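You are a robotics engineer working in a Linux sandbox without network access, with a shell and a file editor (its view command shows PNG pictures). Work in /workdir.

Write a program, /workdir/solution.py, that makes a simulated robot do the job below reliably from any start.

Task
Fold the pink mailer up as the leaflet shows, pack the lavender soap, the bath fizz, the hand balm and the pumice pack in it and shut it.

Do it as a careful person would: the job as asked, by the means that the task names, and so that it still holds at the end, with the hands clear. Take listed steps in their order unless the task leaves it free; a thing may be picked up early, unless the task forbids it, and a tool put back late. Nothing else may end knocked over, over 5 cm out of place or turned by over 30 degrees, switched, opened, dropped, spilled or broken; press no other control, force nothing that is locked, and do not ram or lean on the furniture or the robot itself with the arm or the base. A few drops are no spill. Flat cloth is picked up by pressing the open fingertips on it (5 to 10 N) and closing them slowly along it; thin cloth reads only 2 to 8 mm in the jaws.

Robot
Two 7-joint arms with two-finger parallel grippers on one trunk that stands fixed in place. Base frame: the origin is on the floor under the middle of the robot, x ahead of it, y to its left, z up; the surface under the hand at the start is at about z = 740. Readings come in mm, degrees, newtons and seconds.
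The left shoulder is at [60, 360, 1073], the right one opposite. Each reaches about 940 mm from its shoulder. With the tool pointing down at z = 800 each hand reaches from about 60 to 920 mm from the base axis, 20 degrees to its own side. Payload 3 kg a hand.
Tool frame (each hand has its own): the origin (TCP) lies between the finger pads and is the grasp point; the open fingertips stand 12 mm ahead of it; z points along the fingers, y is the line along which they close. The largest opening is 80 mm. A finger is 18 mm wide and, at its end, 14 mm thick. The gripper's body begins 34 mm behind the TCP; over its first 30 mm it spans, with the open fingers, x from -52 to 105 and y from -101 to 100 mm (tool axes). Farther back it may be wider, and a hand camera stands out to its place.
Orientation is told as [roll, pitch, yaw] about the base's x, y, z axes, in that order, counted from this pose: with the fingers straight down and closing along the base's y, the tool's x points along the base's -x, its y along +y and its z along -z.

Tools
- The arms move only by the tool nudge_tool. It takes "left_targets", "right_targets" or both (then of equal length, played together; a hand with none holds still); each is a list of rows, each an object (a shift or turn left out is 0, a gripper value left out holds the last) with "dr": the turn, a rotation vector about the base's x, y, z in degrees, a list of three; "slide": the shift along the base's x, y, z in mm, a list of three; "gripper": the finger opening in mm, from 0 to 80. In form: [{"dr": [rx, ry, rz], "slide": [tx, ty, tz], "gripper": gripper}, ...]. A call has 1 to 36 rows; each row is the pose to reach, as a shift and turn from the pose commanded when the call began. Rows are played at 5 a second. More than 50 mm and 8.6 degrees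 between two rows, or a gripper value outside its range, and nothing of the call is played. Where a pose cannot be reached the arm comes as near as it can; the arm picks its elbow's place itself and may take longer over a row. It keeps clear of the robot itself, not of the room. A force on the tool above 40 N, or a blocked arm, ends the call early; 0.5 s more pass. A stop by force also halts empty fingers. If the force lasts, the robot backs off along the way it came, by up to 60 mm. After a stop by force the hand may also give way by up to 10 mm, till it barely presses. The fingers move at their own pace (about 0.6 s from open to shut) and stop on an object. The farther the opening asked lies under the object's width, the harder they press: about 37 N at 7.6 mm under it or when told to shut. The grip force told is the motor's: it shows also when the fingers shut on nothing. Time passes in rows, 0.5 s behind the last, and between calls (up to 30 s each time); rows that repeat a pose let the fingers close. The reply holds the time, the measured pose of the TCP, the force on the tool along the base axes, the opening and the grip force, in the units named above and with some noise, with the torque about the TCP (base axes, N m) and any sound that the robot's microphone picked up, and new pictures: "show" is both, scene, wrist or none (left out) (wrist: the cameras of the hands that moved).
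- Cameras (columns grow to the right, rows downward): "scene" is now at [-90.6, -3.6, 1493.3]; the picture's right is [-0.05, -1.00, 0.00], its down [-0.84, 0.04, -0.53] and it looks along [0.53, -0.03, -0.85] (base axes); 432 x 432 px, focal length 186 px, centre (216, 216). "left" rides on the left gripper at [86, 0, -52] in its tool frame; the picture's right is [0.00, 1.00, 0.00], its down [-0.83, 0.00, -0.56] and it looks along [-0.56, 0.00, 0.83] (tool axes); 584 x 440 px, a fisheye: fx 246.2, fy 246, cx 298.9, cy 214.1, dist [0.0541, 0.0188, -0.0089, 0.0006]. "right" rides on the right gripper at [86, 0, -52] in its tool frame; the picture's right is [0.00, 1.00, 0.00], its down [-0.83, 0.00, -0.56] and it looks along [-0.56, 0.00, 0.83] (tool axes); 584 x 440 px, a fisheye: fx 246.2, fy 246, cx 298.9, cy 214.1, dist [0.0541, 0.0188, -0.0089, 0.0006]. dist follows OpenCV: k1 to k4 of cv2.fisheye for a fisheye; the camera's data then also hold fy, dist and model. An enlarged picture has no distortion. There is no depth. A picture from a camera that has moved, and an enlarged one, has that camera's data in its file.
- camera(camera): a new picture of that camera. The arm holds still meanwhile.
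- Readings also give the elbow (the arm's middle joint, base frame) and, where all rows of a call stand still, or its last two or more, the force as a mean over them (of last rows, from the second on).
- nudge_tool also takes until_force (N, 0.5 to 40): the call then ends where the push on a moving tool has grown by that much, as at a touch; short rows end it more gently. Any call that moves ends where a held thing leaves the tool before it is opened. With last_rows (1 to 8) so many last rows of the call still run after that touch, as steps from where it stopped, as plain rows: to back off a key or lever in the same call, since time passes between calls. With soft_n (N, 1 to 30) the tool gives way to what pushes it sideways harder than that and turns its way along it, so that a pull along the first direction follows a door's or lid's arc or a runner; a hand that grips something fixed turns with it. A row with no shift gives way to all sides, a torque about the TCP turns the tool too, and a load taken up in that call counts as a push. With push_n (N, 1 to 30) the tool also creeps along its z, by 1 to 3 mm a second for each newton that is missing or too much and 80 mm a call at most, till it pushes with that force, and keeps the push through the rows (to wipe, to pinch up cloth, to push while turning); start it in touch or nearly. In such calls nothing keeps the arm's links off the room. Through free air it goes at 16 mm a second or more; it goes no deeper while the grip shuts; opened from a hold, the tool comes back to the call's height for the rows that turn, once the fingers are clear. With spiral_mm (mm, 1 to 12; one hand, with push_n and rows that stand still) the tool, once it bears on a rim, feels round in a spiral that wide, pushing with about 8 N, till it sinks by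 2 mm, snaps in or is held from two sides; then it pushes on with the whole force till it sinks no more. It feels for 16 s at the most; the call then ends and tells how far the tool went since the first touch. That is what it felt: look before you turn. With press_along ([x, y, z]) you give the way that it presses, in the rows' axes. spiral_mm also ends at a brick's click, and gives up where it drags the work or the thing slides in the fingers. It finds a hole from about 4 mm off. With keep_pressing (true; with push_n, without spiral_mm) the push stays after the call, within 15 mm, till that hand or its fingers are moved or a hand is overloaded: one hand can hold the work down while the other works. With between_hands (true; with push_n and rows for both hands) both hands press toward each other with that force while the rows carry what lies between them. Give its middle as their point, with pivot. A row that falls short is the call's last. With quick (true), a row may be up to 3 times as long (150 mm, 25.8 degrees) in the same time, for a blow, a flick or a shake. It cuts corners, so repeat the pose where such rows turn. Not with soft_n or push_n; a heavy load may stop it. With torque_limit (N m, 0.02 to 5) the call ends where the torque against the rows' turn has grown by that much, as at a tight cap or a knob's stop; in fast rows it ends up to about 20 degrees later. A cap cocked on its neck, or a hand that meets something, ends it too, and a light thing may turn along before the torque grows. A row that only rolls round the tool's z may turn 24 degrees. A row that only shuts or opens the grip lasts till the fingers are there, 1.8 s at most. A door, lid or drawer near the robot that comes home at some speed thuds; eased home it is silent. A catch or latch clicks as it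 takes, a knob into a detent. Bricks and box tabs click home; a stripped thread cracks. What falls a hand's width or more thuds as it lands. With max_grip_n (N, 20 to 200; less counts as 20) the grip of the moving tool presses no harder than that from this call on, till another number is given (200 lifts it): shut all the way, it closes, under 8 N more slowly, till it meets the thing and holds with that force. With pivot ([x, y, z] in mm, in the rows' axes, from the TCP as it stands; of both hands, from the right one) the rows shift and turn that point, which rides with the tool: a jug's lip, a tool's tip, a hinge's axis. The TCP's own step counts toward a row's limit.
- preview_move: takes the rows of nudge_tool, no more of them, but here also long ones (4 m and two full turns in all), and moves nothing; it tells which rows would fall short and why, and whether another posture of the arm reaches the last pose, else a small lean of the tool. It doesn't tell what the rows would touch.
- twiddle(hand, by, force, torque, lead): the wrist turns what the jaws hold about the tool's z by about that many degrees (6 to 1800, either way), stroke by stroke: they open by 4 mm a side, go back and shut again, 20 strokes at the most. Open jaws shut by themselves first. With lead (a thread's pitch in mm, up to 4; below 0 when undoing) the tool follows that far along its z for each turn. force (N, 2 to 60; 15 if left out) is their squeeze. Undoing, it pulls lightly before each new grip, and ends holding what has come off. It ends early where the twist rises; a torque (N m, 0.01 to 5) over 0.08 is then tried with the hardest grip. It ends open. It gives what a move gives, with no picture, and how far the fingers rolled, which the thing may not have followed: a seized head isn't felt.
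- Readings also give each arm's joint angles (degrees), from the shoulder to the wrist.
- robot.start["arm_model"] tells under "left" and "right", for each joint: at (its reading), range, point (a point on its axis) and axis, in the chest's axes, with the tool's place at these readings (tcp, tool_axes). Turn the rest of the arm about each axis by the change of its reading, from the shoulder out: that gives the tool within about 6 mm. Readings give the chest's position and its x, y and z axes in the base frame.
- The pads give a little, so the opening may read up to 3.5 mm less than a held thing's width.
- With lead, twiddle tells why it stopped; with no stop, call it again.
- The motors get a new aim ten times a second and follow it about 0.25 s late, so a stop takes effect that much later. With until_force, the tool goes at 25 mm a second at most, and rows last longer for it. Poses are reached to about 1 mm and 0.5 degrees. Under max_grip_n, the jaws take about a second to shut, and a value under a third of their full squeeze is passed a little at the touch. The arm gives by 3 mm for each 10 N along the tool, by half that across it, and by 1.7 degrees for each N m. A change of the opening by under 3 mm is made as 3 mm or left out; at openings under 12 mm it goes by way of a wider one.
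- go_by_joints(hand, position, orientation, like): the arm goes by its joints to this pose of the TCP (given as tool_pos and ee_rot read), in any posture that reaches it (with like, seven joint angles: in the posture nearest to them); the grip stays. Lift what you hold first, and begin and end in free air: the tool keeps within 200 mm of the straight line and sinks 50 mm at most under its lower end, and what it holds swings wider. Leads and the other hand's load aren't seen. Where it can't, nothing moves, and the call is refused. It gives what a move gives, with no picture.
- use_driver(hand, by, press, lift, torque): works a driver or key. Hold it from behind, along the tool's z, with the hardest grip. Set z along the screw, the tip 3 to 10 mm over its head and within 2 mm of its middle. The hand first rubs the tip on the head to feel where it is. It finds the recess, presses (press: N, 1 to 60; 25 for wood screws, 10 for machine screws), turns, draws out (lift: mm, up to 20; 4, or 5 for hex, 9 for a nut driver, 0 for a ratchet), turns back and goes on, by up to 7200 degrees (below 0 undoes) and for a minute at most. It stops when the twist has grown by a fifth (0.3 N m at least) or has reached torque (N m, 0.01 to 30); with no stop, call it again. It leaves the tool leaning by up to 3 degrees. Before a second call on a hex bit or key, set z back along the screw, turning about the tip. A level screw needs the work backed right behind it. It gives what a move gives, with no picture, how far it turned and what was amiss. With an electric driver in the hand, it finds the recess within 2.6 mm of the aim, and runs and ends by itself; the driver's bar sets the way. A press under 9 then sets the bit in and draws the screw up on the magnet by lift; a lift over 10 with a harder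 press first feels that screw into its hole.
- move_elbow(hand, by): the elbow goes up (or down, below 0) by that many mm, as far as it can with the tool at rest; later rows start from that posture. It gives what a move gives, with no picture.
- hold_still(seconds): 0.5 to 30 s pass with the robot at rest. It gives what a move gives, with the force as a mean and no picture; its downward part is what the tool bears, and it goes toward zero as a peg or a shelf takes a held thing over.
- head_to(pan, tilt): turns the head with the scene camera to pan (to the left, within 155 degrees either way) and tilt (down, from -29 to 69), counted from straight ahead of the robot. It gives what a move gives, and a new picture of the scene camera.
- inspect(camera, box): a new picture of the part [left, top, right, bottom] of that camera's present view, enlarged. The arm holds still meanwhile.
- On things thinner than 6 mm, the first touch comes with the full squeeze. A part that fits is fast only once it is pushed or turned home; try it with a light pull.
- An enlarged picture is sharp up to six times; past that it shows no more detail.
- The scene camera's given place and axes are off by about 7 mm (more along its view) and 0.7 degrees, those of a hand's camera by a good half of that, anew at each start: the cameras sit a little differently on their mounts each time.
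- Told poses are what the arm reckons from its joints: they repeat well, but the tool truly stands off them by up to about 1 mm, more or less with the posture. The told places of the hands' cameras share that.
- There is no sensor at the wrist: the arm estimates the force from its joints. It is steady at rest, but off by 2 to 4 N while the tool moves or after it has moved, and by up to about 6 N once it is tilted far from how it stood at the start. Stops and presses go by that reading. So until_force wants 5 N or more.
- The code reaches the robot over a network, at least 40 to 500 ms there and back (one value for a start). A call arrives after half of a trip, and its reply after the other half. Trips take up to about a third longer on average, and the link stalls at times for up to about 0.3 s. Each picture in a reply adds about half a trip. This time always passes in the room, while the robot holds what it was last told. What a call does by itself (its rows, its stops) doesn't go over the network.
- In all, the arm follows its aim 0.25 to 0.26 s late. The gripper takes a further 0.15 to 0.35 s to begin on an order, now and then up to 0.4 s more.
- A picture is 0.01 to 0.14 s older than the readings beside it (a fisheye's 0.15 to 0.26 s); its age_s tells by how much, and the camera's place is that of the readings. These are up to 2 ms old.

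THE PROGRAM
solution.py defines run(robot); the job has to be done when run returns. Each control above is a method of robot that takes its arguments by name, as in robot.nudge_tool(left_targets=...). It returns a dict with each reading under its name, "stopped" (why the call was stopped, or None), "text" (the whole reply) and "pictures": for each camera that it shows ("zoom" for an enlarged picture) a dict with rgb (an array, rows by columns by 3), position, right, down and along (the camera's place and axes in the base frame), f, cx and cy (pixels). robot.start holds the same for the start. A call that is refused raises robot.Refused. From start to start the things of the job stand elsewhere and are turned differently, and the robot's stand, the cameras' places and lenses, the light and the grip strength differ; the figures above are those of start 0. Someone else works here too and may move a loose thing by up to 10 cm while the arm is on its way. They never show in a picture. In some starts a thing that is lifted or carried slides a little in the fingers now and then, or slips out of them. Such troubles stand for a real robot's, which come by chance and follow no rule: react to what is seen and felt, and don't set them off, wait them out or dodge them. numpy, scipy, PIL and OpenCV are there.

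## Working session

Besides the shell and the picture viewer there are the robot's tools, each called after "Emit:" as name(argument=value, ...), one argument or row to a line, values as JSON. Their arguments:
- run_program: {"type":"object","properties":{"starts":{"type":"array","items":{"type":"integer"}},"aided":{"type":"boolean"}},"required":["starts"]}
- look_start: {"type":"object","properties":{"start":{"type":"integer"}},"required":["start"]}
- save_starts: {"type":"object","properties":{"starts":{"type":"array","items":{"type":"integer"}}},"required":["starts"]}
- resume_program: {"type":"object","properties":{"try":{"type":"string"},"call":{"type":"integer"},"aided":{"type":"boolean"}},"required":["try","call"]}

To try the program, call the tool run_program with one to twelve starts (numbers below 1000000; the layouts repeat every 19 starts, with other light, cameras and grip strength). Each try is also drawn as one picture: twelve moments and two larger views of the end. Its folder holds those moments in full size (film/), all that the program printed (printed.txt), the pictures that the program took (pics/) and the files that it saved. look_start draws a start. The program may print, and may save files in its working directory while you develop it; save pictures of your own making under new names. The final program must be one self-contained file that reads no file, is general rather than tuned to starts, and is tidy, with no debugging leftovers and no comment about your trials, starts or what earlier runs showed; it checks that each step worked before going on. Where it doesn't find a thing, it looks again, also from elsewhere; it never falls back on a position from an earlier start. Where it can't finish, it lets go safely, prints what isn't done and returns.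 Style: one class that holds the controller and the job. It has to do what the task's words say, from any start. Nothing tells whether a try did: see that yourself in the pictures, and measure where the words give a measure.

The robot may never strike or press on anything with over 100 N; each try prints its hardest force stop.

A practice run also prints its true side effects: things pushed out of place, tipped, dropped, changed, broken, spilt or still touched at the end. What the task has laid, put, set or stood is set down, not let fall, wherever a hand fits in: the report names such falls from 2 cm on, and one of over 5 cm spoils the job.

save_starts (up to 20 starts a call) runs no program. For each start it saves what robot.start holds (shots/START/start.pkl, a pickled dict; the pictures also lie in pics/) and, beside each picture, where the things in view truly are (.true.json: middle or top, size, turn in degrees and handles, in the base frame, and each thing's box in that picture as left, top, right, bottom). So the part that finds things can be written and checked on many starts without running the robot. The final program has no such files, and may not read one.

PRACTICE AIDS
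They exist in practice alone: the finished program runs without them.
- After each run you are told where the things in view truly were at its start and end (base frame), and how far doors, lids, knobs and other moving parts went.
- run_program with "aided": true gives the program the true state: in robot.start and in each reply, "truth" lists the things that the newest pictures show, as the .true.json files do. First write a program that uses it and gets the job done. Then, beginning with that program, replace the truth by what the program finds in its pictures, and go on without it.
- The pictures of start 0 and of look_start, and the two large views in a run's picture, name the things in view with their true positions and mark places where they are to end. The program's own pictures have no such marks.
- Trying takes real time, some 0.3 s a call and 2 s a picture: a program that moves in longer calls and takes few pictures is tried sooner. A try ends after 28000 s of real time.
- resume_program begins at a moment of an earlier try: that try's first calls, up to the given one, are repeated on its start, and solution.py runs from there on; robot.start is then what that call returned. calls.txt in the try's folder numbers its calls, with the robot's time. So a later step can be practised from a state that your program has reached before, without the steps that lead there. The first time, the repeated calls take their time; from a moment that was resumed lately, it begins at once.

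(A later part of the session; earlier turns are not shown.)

```bash
cd /workdir; cat src/d_job.py
```

```text
    # The gifts

    def best_grip(self, name, quarters=range(4)):
        """Of the ways to take a gift, the clearest of the leaflet and the other gifts: merit, yaw, width."""
        x, y, yaw = self.gifts[name]
        side, grips = 1 if y > 0 else -1, []
        for quarter in quarters:
            angle, width = wrap(yaw + 90 * quarter + 50 * side) - 50 * side, GIFTS[name][1 - quarter % 2]
            M = on_table(x, y, angle)
            body = moved(M, [(-115, 0, 0), (55, 0, 0), *itertools.product((-28, 28), (-103, 103), (0,))])
            fingers = moved(M, list(itertools.product((-9, 9), (-width / 2 - 26, width / 2 + 26), (0,))))
            gaps = [(np.abs(moved(np.linalg.inv(on_table(*place)), fingers)[:, :2]) - np.divide(GIFTS[other][:2], 2))
                    .max(1).min() for other, place in self.gifts.items() if other != name]
            if -170 < angle * side < 72:
                clearance = min(self.room(body).min(), 15) + 3 * min([3, *gaps])
                strain = abs(angle + 20 * side) / 40 + max(300 - elbow_room(x, y, angle)[1], 0)
                grips.append((clearance - strain - 14 * (quarter % 2), angle, width))
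        return max(grips)

    def pick(self, name, quarters, offset=0):
        """Lifts a gift a little, held this far from its middle toward the camera; returns hand, yaw and width."""
        hand = 'left' if self.gifts[name][1] > 0 else 'right'
        _, yaw, width = self.best_grip(name, quarters)
        x, y, lie = self.gifts.pop(name)
        lean, _ = elbow_room(x, y, yaw)
        self.play({hand: [(upright(min(x, 600), y, 130, yaw, lean), min(width + 20, 80)), upright(x, y, 90, yaw, lean)]})
        found = self.spot([self.snap(hand)], name)
        need(found is not None and np.linalg.norm(found[:2] - (x, y)) < 25, f'the {name} is no longer there')
        twist = wrap(2 * (found[2] - lie)) / 2
        need(abs(twist) < 15, f'the {name} has been turned')
        yaw += twist
        taking = upright(*found[:2] - offset * np.array([cos(yaw), sin(yaw)]), 7 + abs(lean) / 15, yaw, lean)
        self.play({hand: [frame(25 * UP) @ taking]})
        need(not self.play({hand: [taking]}, step=5, until_force=10), 'the fingers met something')
        need(abs(self.grip(hand, 0, force=20) - width) < 5, f'the {name} is not between the fingers')
        self.picked_at[hand] = taking
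        self.rise(hand, 28)
        return hand, yaw, width

    def release(self, hand, by):
        del self.picked_at[hand]
        self.grip(hand, min(self.reply[hand + '_width'] + by, 80))

    def set_aside(self, name):
        """Moves a gift well to the side, where it lies lengthwise and within easy reach."""
        hand, yaw, width = self.pick(name, range(4))
        spots = [(x, 470 * SIDE[hand]) for x in (520, 615, 425, 710) if x > self.edge + 60]
        x, y = max(spots, key=lambda spot: min([92, *(np.linalg.norm(gift[:2] - spot) for gift in self.gifts.values())]))
        start, spin = self.picked_at[hand], (0 if width == GIFTS[name][1] else -90 * SIDE[hand]) - yaw
        a, b, _ = moved(start, (0, 0, 12))

        def carried(x, y, lift, spin):
            return frame((x - a, y - b, lift)) @ about((a, b, 0), UP, spin) @ start

        self.play({hand: [carried(min(a, x + 50), (b + y) / 2, 28, spin / 2),
                          *(carried(x, y, lift, spin) for lift in (28, 8, 0))]})
        self.release(hand, 18)
        self.rise(hand, 83)
        self.gifts[name] = np.array([x, y, 0.])

    def clear_table(self):
        """Gets the gifts out of the way of the card and the hands."""
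        self.find_gifts(*GIFTS)
        waiting = [name for name, (x, y, _) in self.gifts.items()
                   if x < 410 or abs(y) < 400 or abs(y - self.place[1]) < 320]
        while waiting:
            name = max(waiting, key=lambda name: min(self.best_grip(name)[0], 18))
            waiting.remove(name)
            self.set_aside(name)
        self.home()
        self.look(learn=True)

    def packed(self, name):
        """Whether the last look saw this gift inside the box."""
        inside = plane(np.arange(-85, 86, 3), np.arange(-45, 46, 3), GIFT_HEIGHT * (1 + SLOTS[name][1]))
        inside = moved(on_table(*self.place), inside)
        area = max(sample(self.coloured(view, name), project(view, inside)).sum() * 9 for view in self.views)
        return area > .25 * GIFTS[name][0] * GIFTS[name][1]

    def pack(self, name):
        if name not in self.gifts:
            if self.packed(name):
                return
            self.find_gifts(name)
        if elbow_room(*self.gifts[name])[0]:
            self.set_aside(name)
        hand, *_ = self.pick(name, (0, 2), offset=9)
        self.mirror(SIDE[hand])
        x, height = SLOTS[name][0] * self.sign, (16, 29)[SLOTS[name][1]]
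        self.move(hand, *map(pointing, [(-250, -25, 35), (-150, -22, 36), (-140, -20, 78), (x, -14, 78), (x, -5, height + 14)]))
        self.move(hand, pointing((x, -4, height)), step=5, until_force=8)
        self.release(hand, 7)
        self.move(hand, *map(pointing, [(x, -6, height + 15), (x, -20, 85), (-200, -25, 110)]))
        self.home(hand)
        self.look()
        need(self.packed(name), f'the {name} is not in the box')

    # The flat card

    def take_stock(self):
        self.home()
        self.scene = self.view('scene', self.robot.head_to(pan=0, tilt=52)['pictures']['scene'])
        self.survey()
        self.look(learn=True)
        self.stand(LOOKOUTS[1])
        self.glance(learn=True)
        self.home()

    def route(self):
        """The mirror sign and the places by which the card gets before the robot, its lid to one side."""
        rim = np.array([(sign * x, y, 0) for sign in (1, -1) for x, y in (
            (224, 9), (221, 47), (160, 150), (143, 92), (137, 188), (84, 245), (66, 263), (20, 263),
            (143, -92), (118, -106), (50, -109))])
        best = -np.inf
        for sign, nearer, dx, dy, early in itertools.product(
                (1, -1), (0, 20, 40, 55), (0, -30, -60, -90, 30), (0, -60, 60), (0, -.3, .3, -.5)):
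            spin = wrap(90 - 90 * sign - self.place[2])
            if abs(spin) > 125:
                continue
            goal = np.array([max(self.edge + 135, 455) - nearer, -70 * sign, self.place[2] + spin])
            middle = (self.place + goal) / 2 + (dx, dy, early * spin)
            path = np.r_[np.linspace(self.place, middle, 7), np.linspace(middle, goal, 7)[1:]]
            x, y, yaw = path[1:].T[..., None]
            xs, ys = x + cos(yaw) * rim[:, 0] - sin(yaw) * rim[:, 1], y + sin(yaw) * rim[:, 0] + cos(yaw) * rim[:, 1]
            clear = np.minimum(np.minimum(self.room(np.stack([xs, ys], -1)), xs - 160).min(1), 30)
            support = min((x - 45 * sin(yaw) - self.edge).min(), 80)
            detour = abs(dx) + abs(dy) + 100 * abs(early) + nearer
            merit = clear.min() + clear.mean() + .5 * support - .15 * abs(spin) - .03 * detour
            if merit > best:
                best, chosen = merit, (sign, path)
        return chosen

    def lay_out(self):
        """Slides the card round with a fingertip in each of the notches beside the lid."""
        sign, path = self.route()
        way = 1 if sin(path[[0, -1], 2].mean()) > 0 else -1
        floor = dict.fromkeys(SIDE, 0)

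        def notches(*stations):
            paths = {hand: [] for hand in SIDE}
            for hand, (place, height, gap) in itertools.product(SIDE, stations):
                M, end = on_table(*place), way * SIDE[hand]
                normals = np.array([[.502 * end, .865], [.839 * end, -.544]])
                tip = np.linalg.solve(normals, np.add((151.2, 30.3), gap) + np.abs(normals @ M[:2, :2].T) @ (9, 14))
                paths[hand].append((upright(*moved(M, (*tip, 0))[:2], floor[hand] + height), 0))
            return paths

        self.play(notches((path[0], 100, 8)))
        self.glance(learn=True)
        path += np.linspace(self.place - path[0], 0, len(path))
        self.play(notches((path[0], 30, 8), (path[0], 7, 8)))
        for hand in SIDE:
            floor[hand] = min(self.touch(hand), 1.8)
            self.rise(hand, 1.5)
        self.play(notches((path[0], 1.3, 8), (path[0], 1.3, 1.5)), step=3)
        self.play(notches(*((place, 1.3, 1.5) for place in path[1:])), step=11)
        self.play(notches((path[-1], 1.5, 5), (path[-1], 20, 8), (path[-1], 60, 8)))
        self.place = path[-1]
        self.home()
        self.look(learn=True)
        self.mirror(sign)
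        need((np.abs(self.place - path[-1]) < (25, 30, 8)).all(), 'the card did not follow the fingers')

    # The walls

    def prise_front(self):
        """Tips the base up by the card's front edge to get a finger under the front wall, and lays it down again."""
        def flank(y, z, tilt):
            return pointing((-28, y, z), (0, sin(tilt), -cos(tilt)), -X_AXIS, (0, 14, 12))

        def edge(angle, out=0):
            radius = np.interp(angle, (0, 25, 58), (156, 153, 143)) + out
            height = radius * sin(angle)
            return flank(51.6 - radius * cos(angle), floor + height, min(1.8 * height, 20 + .45 * height, 52))

        def beneath(angle):
            return leaning(-28, 51.6 - 134 * cos(angle), 134 * sin(angle), min(55, 25 + .9 * angle))

        holder, worker = self.holder, self.worker
        self.together({holder: [(self.pressing(190, 170), 80)], worker: [(leaning(-28, -130, 170, 10), 0)]})
        self.glance(learn=not self.folds)
        self.expect('front', 45, 50)
        self.expect('back', 20, 25)
        self.together({holder: [self.pressing(70, 90), self.pressing(70, 14)],
                       worker: [flank(-140, 90, 3), flank(-118, 8, 0)]})
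        floor = min(self.touch(worker), 1.8) - .1
        self.rise(worker, 1.5)
        self.touch(holder)
        self.rise(holder, -7)
        self.move(worker, flank(-114, floor + 1, 0), flank(-113, floor, 0), edge(0), edge(0), step=4)
        self.move(worker, *map(edge, np.r_[0:5.1:.5, 6:28.1:1.5, 31:59:3]), step=8)
        self.move(worker, *(edge(angle, .4 * (58 - angle)) for angle in range(53, 22, -5)), flank(-150, 70, 30))
        self.slip(5)
        self.move(worker, leaning(-28, -150, 70, 20), leaning(-28, -130, 27, 35), leaning(-28, -82, 27, 35))
        self.move(worker, *map(beneath, range(15, 56, 5)))
        self.move(worker, *map(beneath, range(50, 19, -5)))
        self.move(holder, self.pressing(70, 14), self.pressing(70, 50), self.pressing(3, 60), step=10)
        self.slip(3)
        self.together({holder: [self.pressing(4, 20), self.pressing(5, -1)],
                       worker: [self.behind_front(50, 44), self.behind_front(45, 44)]}, step=4)
        self.slip(-2)

    @staticmethod
    def pressing(y, z):
        return leaning(-10, y, z, 26, -1, (0, 0, 12))

    @staticmethod
    def behind_front(angle, radius=47):
        return leaning(-28, -51.6 - radius * cos(angle) - HALF * sin(angle), HALF + radius * sin(angle) - HALF * cos(angle), 38)

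    def pin_front(self):
        """Folds the front wall far over, and pins the card to the table by it."""
        self.move(self.worker, *map(self.behind_front, [*range(45, 136, 10), 139]), step=12)
        self.rise(self.worker, -22, step=2, until_force=14)
        need(self.tip_height(self.worker) > 18, 'the front wall did not come up')
        self.rise(self.worker, -8, step=3)
        self.move(self.holder, self.pressing(14, 20), self.pressing(60, 100), self.pressing(200, 130))
        self.slip(2)

    def raise_back(self):
        """Lifts the lid from beneath, and folds the back wall far over."""
        def finger(y, z, tilt):
            return leaning(-15, y, z, tilt, -1)

        def behind(angle):
            radius, tilt = np.interp(angle, (85, 131), (49, 53)), np.interp(angle, (85, 131), (38, 36))
            return finger(51.6 + radius * cos(angle) + HALF * sin(angle), HALF + radius * sin(angle) - HALF * cos(angle), tilt)

        hand = self.holder
        self.expect('back', 50, 45)
        self.expect('lid', -5, 15)
        self.move(hand, (finger(300, 138, 30), 0), finger(295, 50, 38), finger(240, 50, 40))
        self.move(hand, finger(222, 96, 50), finger(190, 142, 56), finger(160, 170, 60), finger(124, 186, 62), step=15)
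        self.move(hand, finger(100, 112, 52), finger(84, 58, 40), behind(85), step=15)
        self.move(hand, *map(behind, (92, 100, 108, 116, 122, 127, 131)))
        self.rise(hand, -22, step=2, until_force=14)
        self.rise(hand, -12, step=3)
        self.wait(5)
        self.move(hand, *map(behind, range(130, 69, -10)), finger(130, 70, 45), finger(220, 120, 30))

    def raise_walls(self):
        need(self.folds.get('back', 0) < 45, 'the back wall is in the way')
        self.prise_front()
        self.pin_front()
        self.raise_back()
        self.move(self.worker, *map(self.behind_front, range(140, 69, -10)),
                  leaning(-28, -110, 100, 20), leaning(0, -210, 170, 10))
        self.slip(15)
        self.home()
        self.look()
        need(self.folds['front'] > 70 and self.folds['back'] > 65, 'the walls do not stand')

    def take_front(self):
        if self.held != 'front wall':
            angle = min(self.folds['front'], 87)
            self.move(self.holder, (frame(-25 * Y_AXIS) @ on_front(250, angle, -110), 34),
                      frame(-15 * Y_AXIS) @ on_front(125, angle), on_front(70, angle), on_front(27, angle))
            self.pinch(self.holder, 'front wall')

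    def free_front(self):
        self.grip(self.holder, 36)
        self.held = None
        self.move(self.holder, on_front(115))

    def turn_round(self):
        """Carries the mailer by its front wall to the middle of the table, its lid away from the robot."""
        behind, spin = self.room([(680, y) for y in (-110, 0, 110)]).min(), wrap(-90 - self.place[2])
        goal = np.array([min(max(470, self.edge + 90), 470 + behind), 0, self.place[2] + spin])
        self.stand(LOOKOUTS[2], [self.worker])
        self.take_front()
        stations = [(self.place, 47), (self.place + .7 * spin * UP, 47), (goal, 47), (goal, 34), (goal, 26)]
        self.play({self.holder: [on_table(*place) @ self.mirrored(on_front(height)) for place, height in stations]})
        self.place = goal
        self.expect('front', 88, 6)
        self.expect('back', self.folds['back'], 10)
        self.home(self.worker)
        self.glance()
        need((np.abs(self.place - goal) < (15, 15, 8)).all(), 'the mailer did not come along')

    # The sides

    def check_ear(self, name):
        self.glance()
        need(self.folds[name] > 60 or self.seen(name) < .4, f'the {name[:-1]} has sprung back')
        self.expect(name, 85, 6)

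    def fold_front_ear(self):
        hand = self.worker
        if not self.held:
            self.take_front()
            self.glance()
        self.expect('front ear' + self.end, 60, 50)
        self.move(hand, (one_finger(131, -80, 150), 80), one_finger(131, -80, 22))
        self.move(hand, *ear_sweep(-1, 22, 0, [*((angle, 36) for angle in range(0, 106, 15)),
                                               (120, 30), (135, 26), (150, 28), (160, 35), (166, 43)]), step=12)
        self.move(hand, *ear_sweep(-1, 22, 0, [(angle, 38) for angle in range(155, 70, -20)]),
                  one_finger(135, -25, 22), one_finger(150, -25, 100), step=25)
        self.check_ear('front ear' + self.end)

    def fold_back_ear(self, steady):
        """Hooks the ear out from under the wing with the hand lying low, then folds it far over."""
        def low(x, y, z, gap):
            return pointing((x, y - gap / 2, z), (-cos(30), 0, -sin(30)), UP), gap

        hand = self.worker
        steady()
        self.expect('back ear' + self.end, 60, 50)
        self.move(hand, low(200, 62, 70, 80), low(190, 62, 26, 80), low(130, 62, 26, 80))
        self.move(hand, low(128, 42, 26, 80), low(120, 25, 26, 60), low(106, 19, 26, 44), low(92, 18, 26, 40), step=12)
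        self.move(hand, low(135, 18, 26, 40), low(190, 18, 70, 40), one_finger(150, 10, 120, 10))
        self.move(hand, (one_finger(146, 18, 90, 20), 80), one_finger(146, 22, 26, 20))
        self.move(hand, *ear_sweep(1, 26, 20, [(55, 34), (75, 33), (90, 32), (105, 31), (120, 31), (135, 32), (150, 34)]), step=12)
        self.wait(3)
        self.move(hand, *ear_sweep(1, 26, 20, [(angle, 33) for angle in (130, 110, 90, 72)]),
                  one_finger(135, 18, 26, 20), one_finger(150, 10, 100, 20), step=25)
        self.check_ear('back ear' + self.end)

    def take_lid(self):
        back, lid = self.folds['back'], self.folds['lid']
        self.move(self.holder, (on_front(190, x=-150), 56), *(on_lid(back, lid, out) for out in (70, 15, 0)))
        self.pinch(self.holder, 'lid')

    def steady_lid(self):
        """Holds the lid, and the back wall with it, upright."""
        if self.held == 'front wall':
            self.free_front()
            self.glance()
        if not self.held:
            self.take_lid()
            self.move(self.holder, on_lid(90, 5), on_lid(90, 5), on_lid(90, 5, down=3), on_lid(90, -4, down=3), step=15)
            self.expect('back', 90, 6)
            self.expect('lid', -3, 6)
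            self.glance()

    def free_lid(self):
        self.move(self.holder, on_lid(90, -1))
        self.grip(self.holder, 56)
        self.held = None
        self.move(self.holder, on_lid(90, -1, 70), on_front(195, x=-190))

    def lift_side(self, pivot, tip):
        """Tips the mailer about its far end, so that a finger gets under the side flap, and raises that."""
        holder, worker, held = self.holder, self.worker, self.local(self.aim[self.holder])

        def tipped(angle):
            return frame(.4 * angle * UP) @ about((-pivot, 0, 0), Y_AXIS, -angle) @ held

        self.together({holder: [tipped(tip)] * 2, worker: [at_side(250, 120, 45), at_side(240, 54, 45)]})
        self.move(worker, at_side(196, 54, 45))
        self.together({holder: [tipped(10), tipped(5), held],
                       worker: [at_side(196, 57, 45), at_side(190, 62, 45), at_side(178, 66, 42)]}, step=15)
        self.move(worker, at_side(149, 88, 25), at_side(116, 97, 8), at_side(100, 96, 0, 26), at_side(82, 92, 0, 50), step=14)
        self.move(worker, at_side(55, 76, 0, 50), at_side(55, 46, 0, 50, 0), step=14)

    def latch_side(self):
        """Rolls the inner wall down, pinches it to the outer one and presses till its tab clicks home."""
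        def astride(x, z, gap=0):
            return pointing((x, -10, z)), gap

        hand, self.clicks = self.worker, 0
        self.move(hand, at_side(62, 31, 0, 40, 0), at_side(74, 22, 0, 27, 0), step=7)
        self.move(hand, astride(93, 15, 26), astride(93, 15.5, 10), astride(94, 16.5), *[astride(95, 17.5)] * 2,
                  step=3, max_grip_n=200)
        for depth in (7, 6, 5, 5):
            self.move(hand, astride(95, 17.5), *[astride(95, depth)] * 3, step=2.5, max_grip_n=20)
            self.move(hand, *[astride(95, depth, 16)] * 3)
            self.move(hand, *[astride(95, 9, 16)] * 2, step=2.5)
            if self.clicks and self.tip_height(hand) < 15.6:
                break
            self.move(hand, astride(95, 17, 16), astride(95, 17), *[astride(95, 18)] * 3, step=4, max_grip_n=200)
        self.move(hand, astride(95, 17, 30), astride(95, 25, 30), astride(95, 75, 30), pointing((100, -25, 110)))
        for name in ('front ear', 'back ear', 'outer', 'top', 'inner'):
            self.expect(name + self.end, 90)

    def check_side(self):
        """A side that isn't latched springs open, and shows pink beyond the box's end."""
        self.expect('front', 88, 6)
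        self.expect('back', 90, 6)
        self.expect('lid', -2, 8)
        self.home()
        self.look()
        beyond = moved(on_table(*self.place), plane(self.sign * np.arange(114, 126, 2), np.arange(-30, 10, 4), 20))
        need(sample(self.views[0]['pink'], project(self.views[0], beyond)).mean() < .3, 'the side has sprung open')

    def first_side(self):
        self.steady_lid()
        self.lift_side(143, 15)
        self.move(self.holder, on_lid(90, 4), on_lid(90, 4, down=2))
        self.latch_side()
        self.free_lid()
        self.check_side()
        self.mirror(-self.sign)

    def second_side(self):
        self.take_front()
        self.lift_side(100, 17)
        self.latch_side()
        self.free_front()
        self.check_side()

    # The lid

    def squeeze_wing(self, opening):
        """Sweeps a wing round with the rear finger, and squeezes it against the lid."""
        hand, squeezing = self.worker, about((86.9, 51.6, 0), UP, 4) @ on_wing(58, 51.6)
        self.expect('wing' + self.end, 65, 60)
        self.move(hand, (on_wing(200, 107.6, 150), 44), on_wing(150, 107.6), on_wing(115, 107.6))
        self.move(hand, on_wing(115, 59.6), on_wing(104, 49.6), on_wing(88, 48.6), on_wing(58, 48.6), step=14)
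        self.move(hand, (on_wing(58, 48.6), 24), (squeezing, opening), squeezing, squeezing)

    def free_wing(self):
        self.move(self.worker, (on_wing(58, 48.6), 44), *(on_wing(x, 46.6) for x in (60, 80, 104)),
                  on_wing(150, 46.6, 130), on_wing(190, 46.6, 190))

    def bend_tuck(self):
        def behind(angle):
            y, z = 51.6 - 42 * sin(angle) + HALF * cos(angle), 159.1 + 42 * cos(angle) + HALF * sin(angle)
            return pointing((-10, y + 9 * np.clip(5 * cos(angle), -1, 1), z))

        hand = self.holder
        self.expect('tuck', 40, 40)
        self.move(hand, (pointing((-150, 40, 250)), 0), pointing((-10, 85, 245)), pointing((-10, 75, 200)))
        self.move(hand, *map(behind, [*range(0, 106, 15), 112]), step=15)
        self.move(hand, *map(behind, (95, 75, 55)), pointing((-10, 25, 240)))

    def fold_flaps(self):
        """Creases the wings and the tuck; the first wing, kept in the grip, steadies the lid meanwhile."""
        self.mirror(1)
        self.take_lid()
        self.move(self.holder, on_lid(90, 0))
        self.squeeze_wing(0)
        self.free_lid()
        self.mirror(-1)
        self.squeeze_wing(8)
        self.wait(2)
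        self.free_wing()
        self.mirror(1)
        self.bend_tuck()
        self.free_wing()
        self.home()
        self.look()
        need(min(self.folds['wing+'], self.folds['wing-']) > 80 and self.folds['tuck'] > 35, 'the flaps have sprung back')

    def tuck_in(self):
        """Leads the lid down with one finger and curls the tuck in with the other; the second hand backs the box."""
        def curling(lid, tuck, tilt, gap, radius=30, lift=0):
            slope = lid + tuck
            y = 51.6 - 99.7 * sin(lid) - radius * sin(slope) + HALF * cos(slope)
            z = 59.2 + 99.7 * cos(lid) + radius * cos(slope) + HALF * sin(slope) + lift
            z += 14 * cos(slope) / sin(slope) if slope < 90 + tilt else 0
            return pointing((-30, y, z), (0, sin(tilt), -cos(tilt)), -X_AXIS, (0, -gap / 2, 12)), gap

        def backing(y, z=48, x=10, tilt=38):
            return leaning(x, y, z, tilt, -1, (-9, 0, 12)), 80

        hand, backer = self.holder, self.worker
        self.expect('lid', 45, 50)
        self.expect('tuck', 65, 30)
        self.together({hand: [curling(-3, 54, 0, 60, 20, 50), curling(-3, 54, 0, 60, 20, 10)],
                       backer: [backing(70, 200, 260, 10), backing(75, 110, 230)]})
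        self.move(hand, curling(-3, 54, 0, 60, 20), curling(5, 66, 0, 60, 24), curling(13, 76, 0, 60, 28), step=8)
        self.move(hand, curling(22, 85, 0, 56), curling(30, 92, 0, 50), step=8)
        self.move(hand, curling(38, 96, 8, 42), step=8)
        self.move(backer, backing(75, 52, 150), backing(70, 50), backing(58), backing(51), step=25)
        self.move(hand, curling(45, 104, 10, 40), curling(51, 115, 12, 38, 32), step=5)
        self.move(hand, curling(58, 115, 19, 38, 32), curling(62, 113, 23, 38, 32), step=5)
        self.move(hand, curling(68, 107, 29, 40, 29), step=5)
        self.move(backer, backing(70, 50), backing(85, 70, 200), step=25)

    def shut(self):
        def on_top(lid, tilt, down=0):
            y, z = 51.6 - 76 * sin(lid) + HALF * cos(lid), 59.2 + 76 * cos(lid) + HALF * sin(lid) - down
            return pointing((-30, y, z), (0, sin(tilt), -cos(tilt)), -X_AXIS, (0, 29, 12)), 58

        self.mirror(1)
        hand = self.holder
        if self.folds['lid'] < 66:
            need(self.folds['lid'] < 20, 'the tuck is outside the box')
            self.tuck_in()
        else:
            self.move(hand, on_top(68, 28, -80))
        self.move(hand, on_top(68, 28), on_top(68, 28), on_top(74, 20), on_top(81, 10), on_top(87, 0), step=6, until_force=25)
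        self.move(hand, on_top(90, 0, 8), step=2, until_force=20)
        self.wait(3)
        pressed_to = self.tip_height(hand)
        self.rise(hand, 60, step=10)
        self.home()
        self.expect('lid', 70, 25)
        self.look()
        need(pressed_to < 60.5 and self.folds['lid'] > 76, 'the lid is not down')

    # The whole job

    def insist(self, what, step):
        """Tries a step a few times. Each step starts and ends with the mailer freshly seen."""
        for attempt in range(4):
            try:
                if attempt and self.place.any():
                    self.look()
                step()
                return True
            except (RuntimeError, self.robot.Refused) as trouble:
                print(f'Could not {what}: {trouble}')
                self.let_go()
        return False

    def steps_of_job(self):
        return [('find the mailer', self.take_stock),
                ('put the gifts aside', self.clear_table),
                ('lay the card out', self.lay_out),
                ('raise the front and back walls', self.raise_walls),
                ('turn the mailer round', self.turn_round),
                ('fold in the first front ear', self.fold_front_ear),
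                ('fold in the first back ear', partial(self.fold_back_ear, self.steady_lid)),
                ('fold up the first side', self.first_side),
                ('fold in the second front ear', self.fold_front_ear),
                ('fold in the second back ear', partial(self.fold_back_ear, self.take_front)),
                ('fold up the second side', self.second_side),
                *((f'pack the {name}', partial(self.pack, name)) for name in GIFTS),
                ('crease the wings and the tuck', self.fold_flaps),
                ('shut the lid', self.shut)]

    def run(self):
        steps = self.steps_of_job()
        while steps and self.insist(*steps[0]):
            del steps[0]
        print('Not done: ' + '; '.join(what for what, _ in steps) if steps else 'The mailer is folded, packed and shut.')


def run(robot):
    MailerPacker(robot).run()
```

```bash
cd /workdir; cat src/c_see.py src/z_dev.py; cat exp.sh; ls dev
```

```text
    # Seeing

    def view(self, camera, picture):
        """A picture with its colours taken against the table's, and a map of how pink each pixel is."""
        view = dict(picture, camera=camera, error=self.mounts[camera],
                    axes=np.array([picture[k] for k in ('right', 'down', 'along')]))
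        view['colour'] = chroma(cv2.GaussianBlur(picture['rgb'], (0, 0), .6))
        if camera not in self.beige:
            table = sample(view['colour'], project(view, plane(np.arange(430, 650, 4), np.arange(-520, 520, 4))), 9)
            table = table[table[..., 2] < 9]
            table = table[table[:, 1] < np.percentile(table[:, 1], 20) + .06]
            self.beige[camera] = np.median(table, 0)
        view['colour'] -= self.beige[camera]
        red, blue = view['colour'][..., 0], view['colour'][..., 1]
        view['pink'] = np.clip(red / .17, 0, 1) * np.clip((blue + .12) / .08, 0, 1) * np.clip((.5 - blue) / .1, 0, 1)
        return view

    def snap(self, camera):
        return self.view(camera, self.robot.camera(camera=camera)['pictures'][camera])

    def zoom(self, points, margin=9):
        """The scene camera's enlarged view of these points."""
        pixels, size = project(self.scene, points), len(self.scene['rgb'])
        half = min(np.ptp(pixels, axis=0).max() / 2 + margin, size / 2)
        centre = np.clip((pixels.min(0) + pixels.max(0)) / 2, half, size - half)
        box = [int(v) for v in (*(centre - half), *(centre + half))]
        return self.view('scene', self.robot.inspect(camera='scene', box=box)['pictures']['zoom'])

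    def edges(self, view, frames, which=slice(None)):
        """The card's edges that this view should show as a step from pink to something else."""
        eye, M = eye_of(view), frames[EDGE_PANEL[which]]
        points = np.einsum('nij,nj->ni', M[:, :3, :3], EDGE_POINT[which]) + M[:, :3, 3]
        way, face = np.einsum('nij,nj->ni', M[:, :3, :3], EDGE_WAY[which]), M[:, :3, 2]
        out, sight = np.cross(way, face), unit(eye - points)
        facing, edge_on = (face * sight).sum(1), (out * sight).sum(1)
        points = points + HALF * np.sign(facing)[:, None] * face
        across = unit(np.cross(way, sight)) * np.sign(facing)[:, None]
        hidden, beyond = first_hit(frames, eye, np.r_[points, points + 5 * across]).reshape(2, -1)
        cut_face = EDGE_CUT[which] & (edge_on > .3) & (beyond > -3)
        points += HALF * (~EDGE_CUT[which])[:, None] * out
        pixels = project(view, points)
        slope = np.stack([project(view, points + axis) - pixels for axis in np.eye(3)], -1)
        along = unit(np.einsum('nij,nj->ni', slope, way))
        normal = along[:, ::-1] * [1, -1]
        size = (np.einsum('nij,nj->ni', slope, across) * normal).sum(1)
        normal *= np.sign(size)[:, None]
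        pixels += view['error'][6] * normal
        centre = (view['cx'], view['cy'])
        framed = (pixels > 4).all(1) & (pixels < np.array(view['pink'].shape[::-1]) - 5).all(1)
        if view['camera'] != 'scene':
            framed &= (np.linalg.norm(pixels - centre, axis=1) < 285) & (pixels[:, 1] < 370)
        keep = framed & (hidden > -2) & (np.abs(facing) > .2) & (cut_face | np.isinf(beyond))
        return dict(panel=EDGE_PANEL[which][keep], points=points[keep], pixels=pixels[keep], along=along[keep],
                    normal=normal[keep], size=np.abs(size[keep]), rate=np.einsum('ni,nij->nj', normal, slope)[keep])

    def steps(self, view, edges, reach):
        """How sharply the pink ends at each whole pixel within reach across each edge."""
        offsets = (np.arange(-reach - 2, reach + 3)[:, None, None] * edges['normal'][:, None, None]
                   + np.array([-2, 0, 2])[:, None] * edges['along'][:, None, None])
        if not len(offsets):
            return np.zeros((0, 2 * reach + 1))
        pink = sample(view['pink'], edges['pixels'][:, None, None] + offsets, np.nan).mean(2)
        return np.nan_to_num(np.clip(pink[:, 1:-3] - pink[:, 3:-1] + .3 * (pink[:, :-4] - pink[:, 4:]), 0, None))

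    def place_rates(self, edges):
        """Pixels that each edge moves across itself for a unit of the mailer's x, y and yaw."""
        arm = edges['points'][:, :2] - self.place[:2]
        rate = edges['rate']
        return np.c_[rate[:, :2], np.radians(rate[:, 1] * arm[:, 0] - rate[:, 0] * arm[:, 1])]

    def hunt(self, view):
        """Finds the mailer anywhere on the table by its pink outline in the scene camera."""
        xs, ys, eye = np.arange(60, 1000, 4.), np.arange(-640, 640, 4.), eye_of(view)
        pink = np.nan_to_num(sample(view['pink'], project(view, plane(xs, ys)), np.nan), nan=.4) - .4
        best = -np.inf
        for yaw in range(-180, 180, 4):
            shadow = np.zeros((241, 241), np.uint8)
            for M, (_, outline, _) in zip(unfold((*self.place[:2], yaw), self.folds), PANELS.values()):
                corners = moved(M, outline) - eye
                corners = eye[:2] + corners[:, :2] * (TABLE - eye[2]) / corners[:, 2:] - self.place[:2]
                cv2.fillConvexPoly(shadow, np.round(corners[:, ::-1] / 4 + 120).astype(np.int32), 1)
            score = cv2.filter2D(pink, -1, shadow.astype(np.float32), borderType=cv2.BORDER_CONSTANT)
            if score.max() > best:
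                row, column = np.unravel_index(score.argmax(), score.shape)
                best, found = score.max(), np.array([xs[row], ys[column], yaw])
        self.place = found

    def slide(self, views, reach):
        """Shifts and turns the mailer's place, within reach, to where its surer edges fit best."""
        frames = unfold(self.place, self.folds)
        unsure = [k for name, doubt in self.doubt.items() if doubt > 8 for k in carried_by(name)]
        span = np.linspace(-1, 1, 15)
        grid = np.stack(np.meshgrid(span, span, span / 3), -1).reshape(-1, 3) * reach
        score = -.01 * np.linalg.norm(grid * [1, 1, 3], axis=1)
        for view in views:
            edges = self.edges(view, frames, ~np.isin(EDGE_PANEL, unsure))
            pixels = int(3 * reach) + 4
            steps = maximum_filter1d(np.minimum(self.steps(view, edges, pixels), .8), int(reach / 8) * 2 + 3)
            steps = cv2.blur(steps, (3, 1)) if len(steps) else steps
            index = np.round(self.place_rates(edges) @ grid.T + pixels).astype(int)
            score += np.take_along_axis(steps, np.clip(index, 0, 2 * pixels), 1).sum(0)
        self.place = self.place + grid[score.argmax()]

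    def swing(self, views, name, doubt):
        """Turns one hinge, within the doubt, to where the edges that it carries fit best."""
        which = np.isin(EDGE_PANEL, carried_by(name))
        angles, scores = self.folds.get(name, 0) + np.linspace(-doubt, doubt, int(doubt / 2) * 2 + 1), []
        for angle in angles:
            frames = unfold(self.place, {**self.folds, name: angle})
            scores.append(sum((np.minimum(self.steps(view, self.edges(view, frames, which), 2).max(1), .8) - .15).sum()
                              for view in views))
        self.folds[name] = angles[np.argmax(scores)]

    def refine(self, views, learn):
        """Least squares on the place, the doubtful hinges and, with learn, the cameras' mounts."""
        names, count = list(self.doubt), 3 + len(self.doubt)
        prior = np.zeros((count + 21, count + 21))
        prior[:count, :count] = np.diag(1 / np.r_[30, 30, 10, list(self.doubt.values())] ** 2)
        prior[count:, count:] = self.trust if learn else np.eye(21) * 1e8
        change = np.zeros(count + 21)
        for reach in (12, 12, 8, 5, 3, 3, 3) if learn else (5, 4, 3, 3):
            frames, normal, pull, hits = unfold(self.place, self.folds), prior.copy(), -prior @ change, []
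            for view in views:
                edges = self.edges(view, frames)
                steps, offsets = self.steps(view, edges, reach + 1), np.arange(-reach, reach + 1)
                peak = (steps[:, 1:-1] * np.exp(-.5 * (offsets / reach) ** 2)).argmax(1)
                before, top, after = (steps[np.arange(len(peak)), peak + k] for k in range(3))
                gap = offsets[peak] + np.clip((after - before) / np.maximum(4 * top - 2 * (before + after), 1e-3), -.5, .5)
                rates = np.zeros((len(gap), count + 21))
                rates[:, :3] = self.place_rates(edges)
                for k, name in enumerate(names):
                    a, b = moved(frames[NAMES.index(name)], PANELS[name][1][:2])
                    speed = np.radians(np.cross(unit(b - a), edges['points'] - a))
                    rates[:, 3 + k] = (speed * edges['rate']).sum(1) * np.isin(edges['panel'], carried_by(name))
                first, ray = count + 7 * list(self.mounts).index(view['camera']), edges['points'] - eye_of(view)
                rates[:, first:first + 3] = -edges['rate'] @ view['axes'].T
                rates[:, first + 3:first + 6] = np.cross(ray, edges['rate']) @ view['axes'].T / 1000
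                rates[:, first + 6] = 1
                spread = np.hypot(.6, .7 * edges['size'])
                weight = (top > .35) / (1 + (gap / (spread * max(reach / 3, 1))) ** 2) ** 2 / spread ** 2
                mount = rates[:, first:first + 7] * WOBBLE[view['camera']]
                weighted = np.c_[rates, gap] * weight[:, None]
                weighted -= (mount * weight[:, None]) @ np.linalg.solve(np.eye(7) + mount.T @ (mount * weight[:, None]), mount.T @ weighted)
                normal += rates.T @ weighted[:, :-1]
                pull += rates.T @ weighted[:, -1]
                hits.append(np.c_[edges['panel'], (top > .35) & (np.abs(gap) < 1.7 * spread)])
            step = np.linalg.solve(normal, pull)
            change += step
            self.place = self.place + step[:3]
            self.folds.update({name: self.folds.get(name, 0) + step[3 + k] for k, name in enumerate(names)})
            for error, delta in zip(self.mounts.values(), step[count:].reshape(3, 7)):
                error += delta
        if learn:
            self.trust = np.linalg.inv(np.linalg.inv(normal)[count:, count:])
        self.hits = np.concatenate(hits)

    def fit(self, reach, least, learn):
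        """Fits the card to fresh pictures. If too few of its edges show, all stays as it was."""
        before = self.place, dict(self.folds), self.trust, np.array(list(self.mounts.values()))
        corners = [moved(M, outline) for M, (_, outline, _) in zip(unfold(self.place, self.folds), PANELS.values())]
        self.views = [self.zoom(np.concatenate(corners))] + [self.snap(hand) for hand in SIDE]
        self.slide(self.views, reach)
        for name, doubt in self.doubt.items():
            if doubt > 4:
                self.swing(self.views, name, doubt)
        self.refine(self.views, learn)
        if self.seen() > least:
            self.doubt = {name: min(doubt, 6) for name, doubt in self.doubt.items()}
            return True
        self.place, self.folds, self.trust, errors = before
        for error, old in zip(self.mounts.values(), errors):
            error[:] = old
        return False

    def seen(self, *names):
        """The share of these panels' expected edges (of all, with no name) that the last fit found."""
        hits = self.hits[np.isin(self.hits[:, 0], [NAMES.index(name) for name in names or NAMES]), 1]
        return hits.sum() / (len(hits) + 4)

    def expect(self, name, angle, doubt=0):
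        """Notes where a hinge should now stand, and by how much the next look may correct that."""
        self.folds[name] = angle
        doubts = {**self.doubt, name: doubt}
        self.doubt = {name: doubts[name] for name in NAMES if doubts.get(name)}

    def look(self, learn=False):
        """With the hands at home: finds the mailer near where it was, else anywhere, else from elsewhere."""
        if self.place.any() and self.fit(28, .55, learn):
            return
        for lookout in LOOKOUTS:
            self.stand(lookout)
            self.hunt(self.snap('scene'))
            if self.fit(20, .55, learn):
                return self.home()
        raise RuntimeError('the mailer is not to be seen')

    def glance(self, learn=False):
        """With the hands at work, and hiding part of it: corrects the mailer's place a little."""
        need(self.fit(14, .5 if learn else .25, learn), 'the mailer is not where it should be')

    def coloured(self, view, name):
        """Which pixels have this gift's colour."""
        _, _, hue, strength = GIFTS[name]
        along, across = np.moveaxis(view['colour'][..., :2] @ turn(UP, hue)[:2, :2], -1, 0)
        mask = ((along > strength) & (np.abs(across) < .4 * along)).astype(np.uint8)
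        return cv2.morphologyEx(cv2.morphologyEx(mask, cv2.MORPH_CLOSE, np.ones((3, 3))), cv2.MORPH_OPEN, np.ones((2, 2)))

    def spot(self, views, name):
        """A gift's x, y and yaw on the table, from the view in which it best has its size; else None."""
        length, width = GIFTS[name][:2]
        found = []
        for view in views:
            mask, eye = self.coloured(view, name), eye_of(view)
            for blob in sorted(cv2.findContours(mask, cv2.RETR_EXTERNAL, cv2.CHAIN_APPROX_NONE)[0], key=len)[-4:]:
                pixels = blob[:, 0].astype(float)
                rays = rays_of(view, pixels)
                whole = (pixels > 1).all() and (pixels < np.array(mask.shape[::-1]) - 2).all()
                if not whole or len(blob) < 20 or rays[:, 2].max() > -.15:
                    continue
                foot, top = (cv2.convexHull((eye + rays * (z - eye[2]) / rays[:, 2:])[:, :2].astype(np.float32))
                             for z in (TABLE, TABLE + GIFT_HEIGHT))
                area, both = cv2.intersectConvexConvex(foot, top)
                if area > .5 * length * width:
                    (x, y), (a, b), yaw = cv2.minAreaRect(both)
                    found.append((max(abs(max(a, b) - length), abs(min(a, b) - width)), x, y, yaw + 90 * (a < b)))
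        return np.array(min(found)[1:]) if found and min(found)[0] < 12 else None

    def find_gifts(self, *names):
        for lookout in LOOKOUTS:
            self.stand(lookout)
            views = [self.zoom(plane((380, 800), (40 * side, 540 * side)).reshape(-1, 3)) for side in SIDE.values()]
            views += [self.snap(hand) for hand in SIDE]
            for name in set(names) - set(self.gifts):
                found = self.spot(views, name)
                if found is not None:
                    self.gifts[name] = found
            if set(names) <= set(self.gifts):
                return self.home() if lookout != LOOKOUTS[0] else None
        raise RuntimeError(' and '.join(sorted(set(names) - set(self.gifts))) + ' not found')

    def survey(self):
        """Finds the table's near edge and the line on which the leaflet stands."""
        xs, ys = np.arange(150, 1050, 4.), np.arange(-600, 600, 4.)
        red, blue, light = np.moveaxis(sample(self.scene['colour'], project(self.scene, plane(xs, ys)), 9), -1, 0)
        table = (np.hypot(red, blue) < .09) & (light > -.45)
        white = (red < .06) & (blue > .07) & (blue < .35) & (light > -.25)
        self.edge = xs[np.argmax(np.convolve(table[:, 50:-50].mean(1) > .3, np.ones(8), 'valid') == 8)]
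        likely, best = np.outer((xs > self.edge + 330) & (xs < self.edge + 680), np.abs(ys) < 250), -np.inf
        for angle in range(-30, 31, 2):
            M = cv2.getRotationMatrix2D((150, 160), angle, 1)
            paper, wood, there = (cv2.blur(cv2.warpAffine(mask.astype(np.float32), M, mask.shape[::-1]), size)
                                  for mask, size in ((white, (101, 5)), (table, (101, 5)), (likely, (1, 1))))
            score = paper[5:] * (wood[:-5] + .5 - paper[:-5]) * there[5:]
            if score.max() > best:
                best, (row, column) = score.max(), np.unravel_index(score.argmax(), score.shape)
                ends = cv2.invertAffineTransform(M) @ [[column - 54, column + 54], [row + 2.5] * 2, [1, 1]]
                self.leaflet = np.c_[xs[0] + 4 * ends[1], ys[0] + 4 * ends[0]]

    def room(self, points):
        """How far these points stay clear of the leaflet."""
        a, b = self.leaflet
        way, offset = unit(b - a), np.asarray(points)[..., :2] - a
        ahead, along = offset @ (-way[1], way[0]), offset @ way
        aside = np.maximum(-along, along - np.linalg.norm(b - a))
        return np.where((ahead > 0) & (aside > 0), np.hypot(ahead, aside), np.maximum(ahead, aside))


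# ---- development only ----
import pickle, sys, base64, time
TN={'front wall':'front','back wall':'back','lid':'lid','tuck flap':'tuck'}
for a_,b_ in (('left','-'),('right','+')):
    TN.update({a_+' outer wall':'outer'+b_,a_+' wall top':'top'+b_,a_+' inner wall':'inner'+b_,a_+' front ear':'front ear'+b_,a_+' back ear':'back ear'+b_,a_+' lid wing':'wing'+b_})
SHORT={n:(''.join(w[0] for w in n.split())+n[-1] if ' ' in n else n[:2]+n[-1] if n[-1] in '+-' else n[:2]) for n in NAMES}
def true_state(t):
    folds={TN[k]:v['now'] for k,v in t.items() if k in TN}; m=t.get('pink mailer')
    if m is None: return None,folds
    c=np.array(m['centre'][:2],float); yaws=[]
    for n,a in (('front wall',0),('back wall',0),('lid',0),('left outer wall',90),('right outer wall',90)):
        if n in t: ax=t[n]['axis']; yaws.append((np.degrees(np.arctan2(ax[1],ax[0]))+a-m['yaw']+90)%180-90)
    yaw=m['yaw']+(np.clip(np.mean(yaws),-.5,.5) if yaws else 0); R=turn(UP,yaw)[:2,:2]; cs=[c]
    for n,p in {'back wall':(0,51.6),'front wall':(0,-51.6),'left outer wall':(-98.3,0),'right outer wall':(98.3,0)}.items():
        if n in t: cs.append(t[n]['pivot'][:2]-R@p)
    return np.array([*np.mean(cs,0),yaw]),folds
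def ints(v): return '['+' '.join('%.0f'%x for x in v)+']'
class Proxy:
    def __init__(s,robot): s.r=robot; s.start=robot.start; s.Refused=robot.Refused; s.calls=0; s.truth={}; s.pics=[]; s.t=0; s.notes=[]
    def __getattr__(s,n):
        def call(**k):
            s.calls+=1; r=getattr(s.r,n)(**k); t={x['name'].replace('pink mailer ',''):x for x in r.get('truth',[])}
            if n in('camera','inspect','head_to'): s.truth.update(t); s.pics+=[(k.get('camera','scene'),p) for p in r['pictures'].values()]
            else: s.truth=t; s.pics=[]; s.t=r.get('time',s.t)
            if n=='go_by_joints': log('  tidied',k['hand'],ints(r[k['hand']+'_joint angles']))
            return r
        return call
LOG=open('log.txt','w',buffering=1)
def log(*a): print(*a,file=LOG)
def both(*a): log(*a); sys.stdout.write(' '.join(map(str,a))+'\n')
def packed_pics(pics): return [(c,dict(p,rgb=cv2.imencode('.png',p['rgb'])[1])) for c,p in pics]
STATE=('mounts','trust','beige','gifts','place','folds','doubt','sign','held','edge','leaflet')
HELP=True; RESUME=None
class Dev(MailerPacker):
    n=0
    def where(s):
        f=sys._getframe(2)
        while f.f_code.co_name in('send','play','together','move','rise','grip','pinch','stand','fit','look','glance','touch','release','<lambda>'): f=f.f_back
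        return '%s:%d'%(f.f_code.co_name,f.f_lineno)
    def state(s): return pickle.loads(pickle.dumps({k:getattr(s,k) for k in STATE if hasattr(s,k)}))
    def send(s,rows,options):
        try: return super().send(rows,options)
        finally:
            tp,tf=true_state(s.robot.truth); R=turn(UP,s.place[2]); out='%3d t%.0f %s'%(s.robot.calls,s.robot.t,s.where())
            for h in rows:
                tip=moved(s.local(s.pose(h)),(0,0,12)); out+=' %s[%.0f %.0f %.1f] F%s w%.0f'%(h[0].upper(),*tip,ints(R.T@s.reply[h+'_wrist_force']*[s.sign,1,1]),s.reply[h+'_width'])
                q=s.reply[h+'_joint angles']
                if abs(q[2])>70: out+=' q3=%.0f'%q[2]
            if tp is not None:
                m=s.robot.truth['pink mailer']; out+=' box'+ints([*(R.T[:2,:2]@(tp-s.place)[:2]*[s.sign,1]),m['centre'][2]-741,wrap(tp[2]-s.place[2])*s.sign])
            out+=' '+' '.join('%s%.0f'%(SHORT[k]+'=',v) for k,v in tf.items() if abs(v)>2.5 and not(abs(v-90)<2.5 and k[-1] in'+-' and 'wing' not in k))
            note=[l for l in s.reply['text'].split('\n') if not l.startswith(('time','left_','right_','chest','head pan','left joints allow','right joints allow','stops so far'))]
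            note=' | '.join(note); log(out,'TOUCH' if 'as was asked' in note else ('NOTE '+note[:260] if note else ''))
            if note and 'as was asked' not in note and note!='heard: click': log('    q',ints(s.reply['left_joint angles']),ints(s.reply['right_joint angles']))
    def fit(s,reach,least,learn):
        prior=s.state(); s.robot.pics=[]; t0=time.process_time(); ok=super().fit(reach,least,learn); tp,tf=true_state(s.robot.truth); s.n+=1; w=s.where()
        pickle.dump(dict(prior=prior,args=(reach,least,learn),truth=s.robot.truth,pics=packed_pics(s.robot.pics),where=w),open('f%02d_%s.pkl'%(s.n,w.split(':')[0]),'wb'))
        out='# f%02d %s ok=%d seen %.2f n%d cpu%.1f at%s'%(s.n,w,ok,s.seen(),len(s.hits),time.process_time()-t0,ints(s.place)); bad=not ok
        if tp is not None:
            e=s.place-tp; e[2]=wrap(e[2]); out+=' err[%.1f %.1f %.1f]'%tuple(e); bad|=(np.abs(e)>((9,9,3) if learn else (5,5,3))).any()
        out+=' '+' '.join('%s=%.0f/%s(%.1f)'%(SHORT[k],s.folds[k],'%.0f'%tf[k] if k in tf else '?',s.seen(k)) for k in prior['doubt'])
        wrong=[k for k in prior['doubt'] if k in tf and abs(tf[k]-s.folds[k])>12 and 'ear' not in k]
        if HELP and tp is not None and (bad or wrong) and (ok or s.place.any()) and np.linalg.norm((tp-prior['place'])[:2])<reach*1.5:
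            s.place=s.place-e; s.folds.update({k:tf[k] for k in prior['doubt'] if k in tf}); s.doubt={k:min(d,6) for k,d in s.doubt.items()}; ok=True; both(out,'HELPED')
        else: log(out)
        return ok
    def spot(s,views,name):
        g=super().spot(views,name); t=s.robot.truth.get(name)
        log('  spot',name,None if g is None else ints(g),'' if t is None else 'true'+ints([*t['centre'],t['yaw'],t.get('tilt',0)]))
        return g
    def packed(s,name):
        ok=super().packed(name); t=s.robot.truth.get(name); tp,_=true_state(s.robot.truth)
        log('  packed',name,ok,'' if t is None or tp is None else ints([*moved(np.linalg.inv(on_table(*tp)),t['centre']),(t['yaw']-tp[2])%180-90,t.get('tilt',0)])); return ok
    def survey(s):
        super().survey(); log('edge',s.edge,'leaflet',ints(s.leaflet.ravel()))
    def route(s):
        r=super().route(); log('route',r[0],ints(r[1][0]),ints(r[1][6]),ints(r[1][-1])); return r
    def insist(s,what,step):
        k=[w for w,_ in MailerPacker.steps_of_job(s)].index(what); pickle.dump(dict(s.state(),step=k,call=s.robot.calls),open('s%02d.pkl'%k,'wb'))
        log('== %d %s call %d t=%.0f'%(k,what,s.robot.calls,s.robot.t))
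        def logged():
            try: step()
            except Exception as e: log('!! FAILED',what,repr(e)); raise
        return super().insist(what,logged)
    def steps_of_job(s):
        steps=super().steps_of_job()
        if RESUME:
            st=pickle.loads(base64.b64decode(RESUME)); s.__dict__.update({k:st[k] for k in STATE if k in st}); s.mirror(s.sign); s.scene=s.snap('scene'); steps=steps[st['step']:]
        return steps[:LAST] if not RESUME else steps
LAST=99
def run(robot):
    p=Proxy(robot); Dev(p).run(); log('== end call %d t=%.0f'%(p.calls,p.t)); print('t=%.0f'%p.t)
# sh exp.sh RUNDIR sKK expfile : solution = sources + dev tail + experiment with the state of that step
cat src/a_head.py src/b_move.py src/c_see.py src/d_job.py src/z_dev.py > solution.py
echo "STATE0='$(base64 -w0 runs/$1/$2.pkl)'" >> solution.py
cat >> solution.py <<'EOP'
def setup(robot):
    p=Proxy(robot); s=Dev(p); st=pickle.loads(base64.b64decode(STATE0)); s.__dict__.update({k:st[k] for k in STATE if k in st}); s.mirror(s.sign)
    p.truth={x['name'].replace('pink mailer ',''):x for x in robot.start.get('truth',[])}
    return s
EOP
cat $3 >> solution.py
arm.py
cal.pkl
col.py
e1.py
e2.py
e3.py
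e4.py
e5.py
e6.py
e7.py
e8.py
final.py
frames.json
job.py
job_053.py
lib0.py
mock.py
p0.py
p2.py
p3.py
r.py
r_053.py
sheet.py
src_061
t1.py
t1b.py
t2.py
t3.py
t4.py
t5.py
tail.py
top.py
v1.py
v2.py
v3.py
vt.py
```

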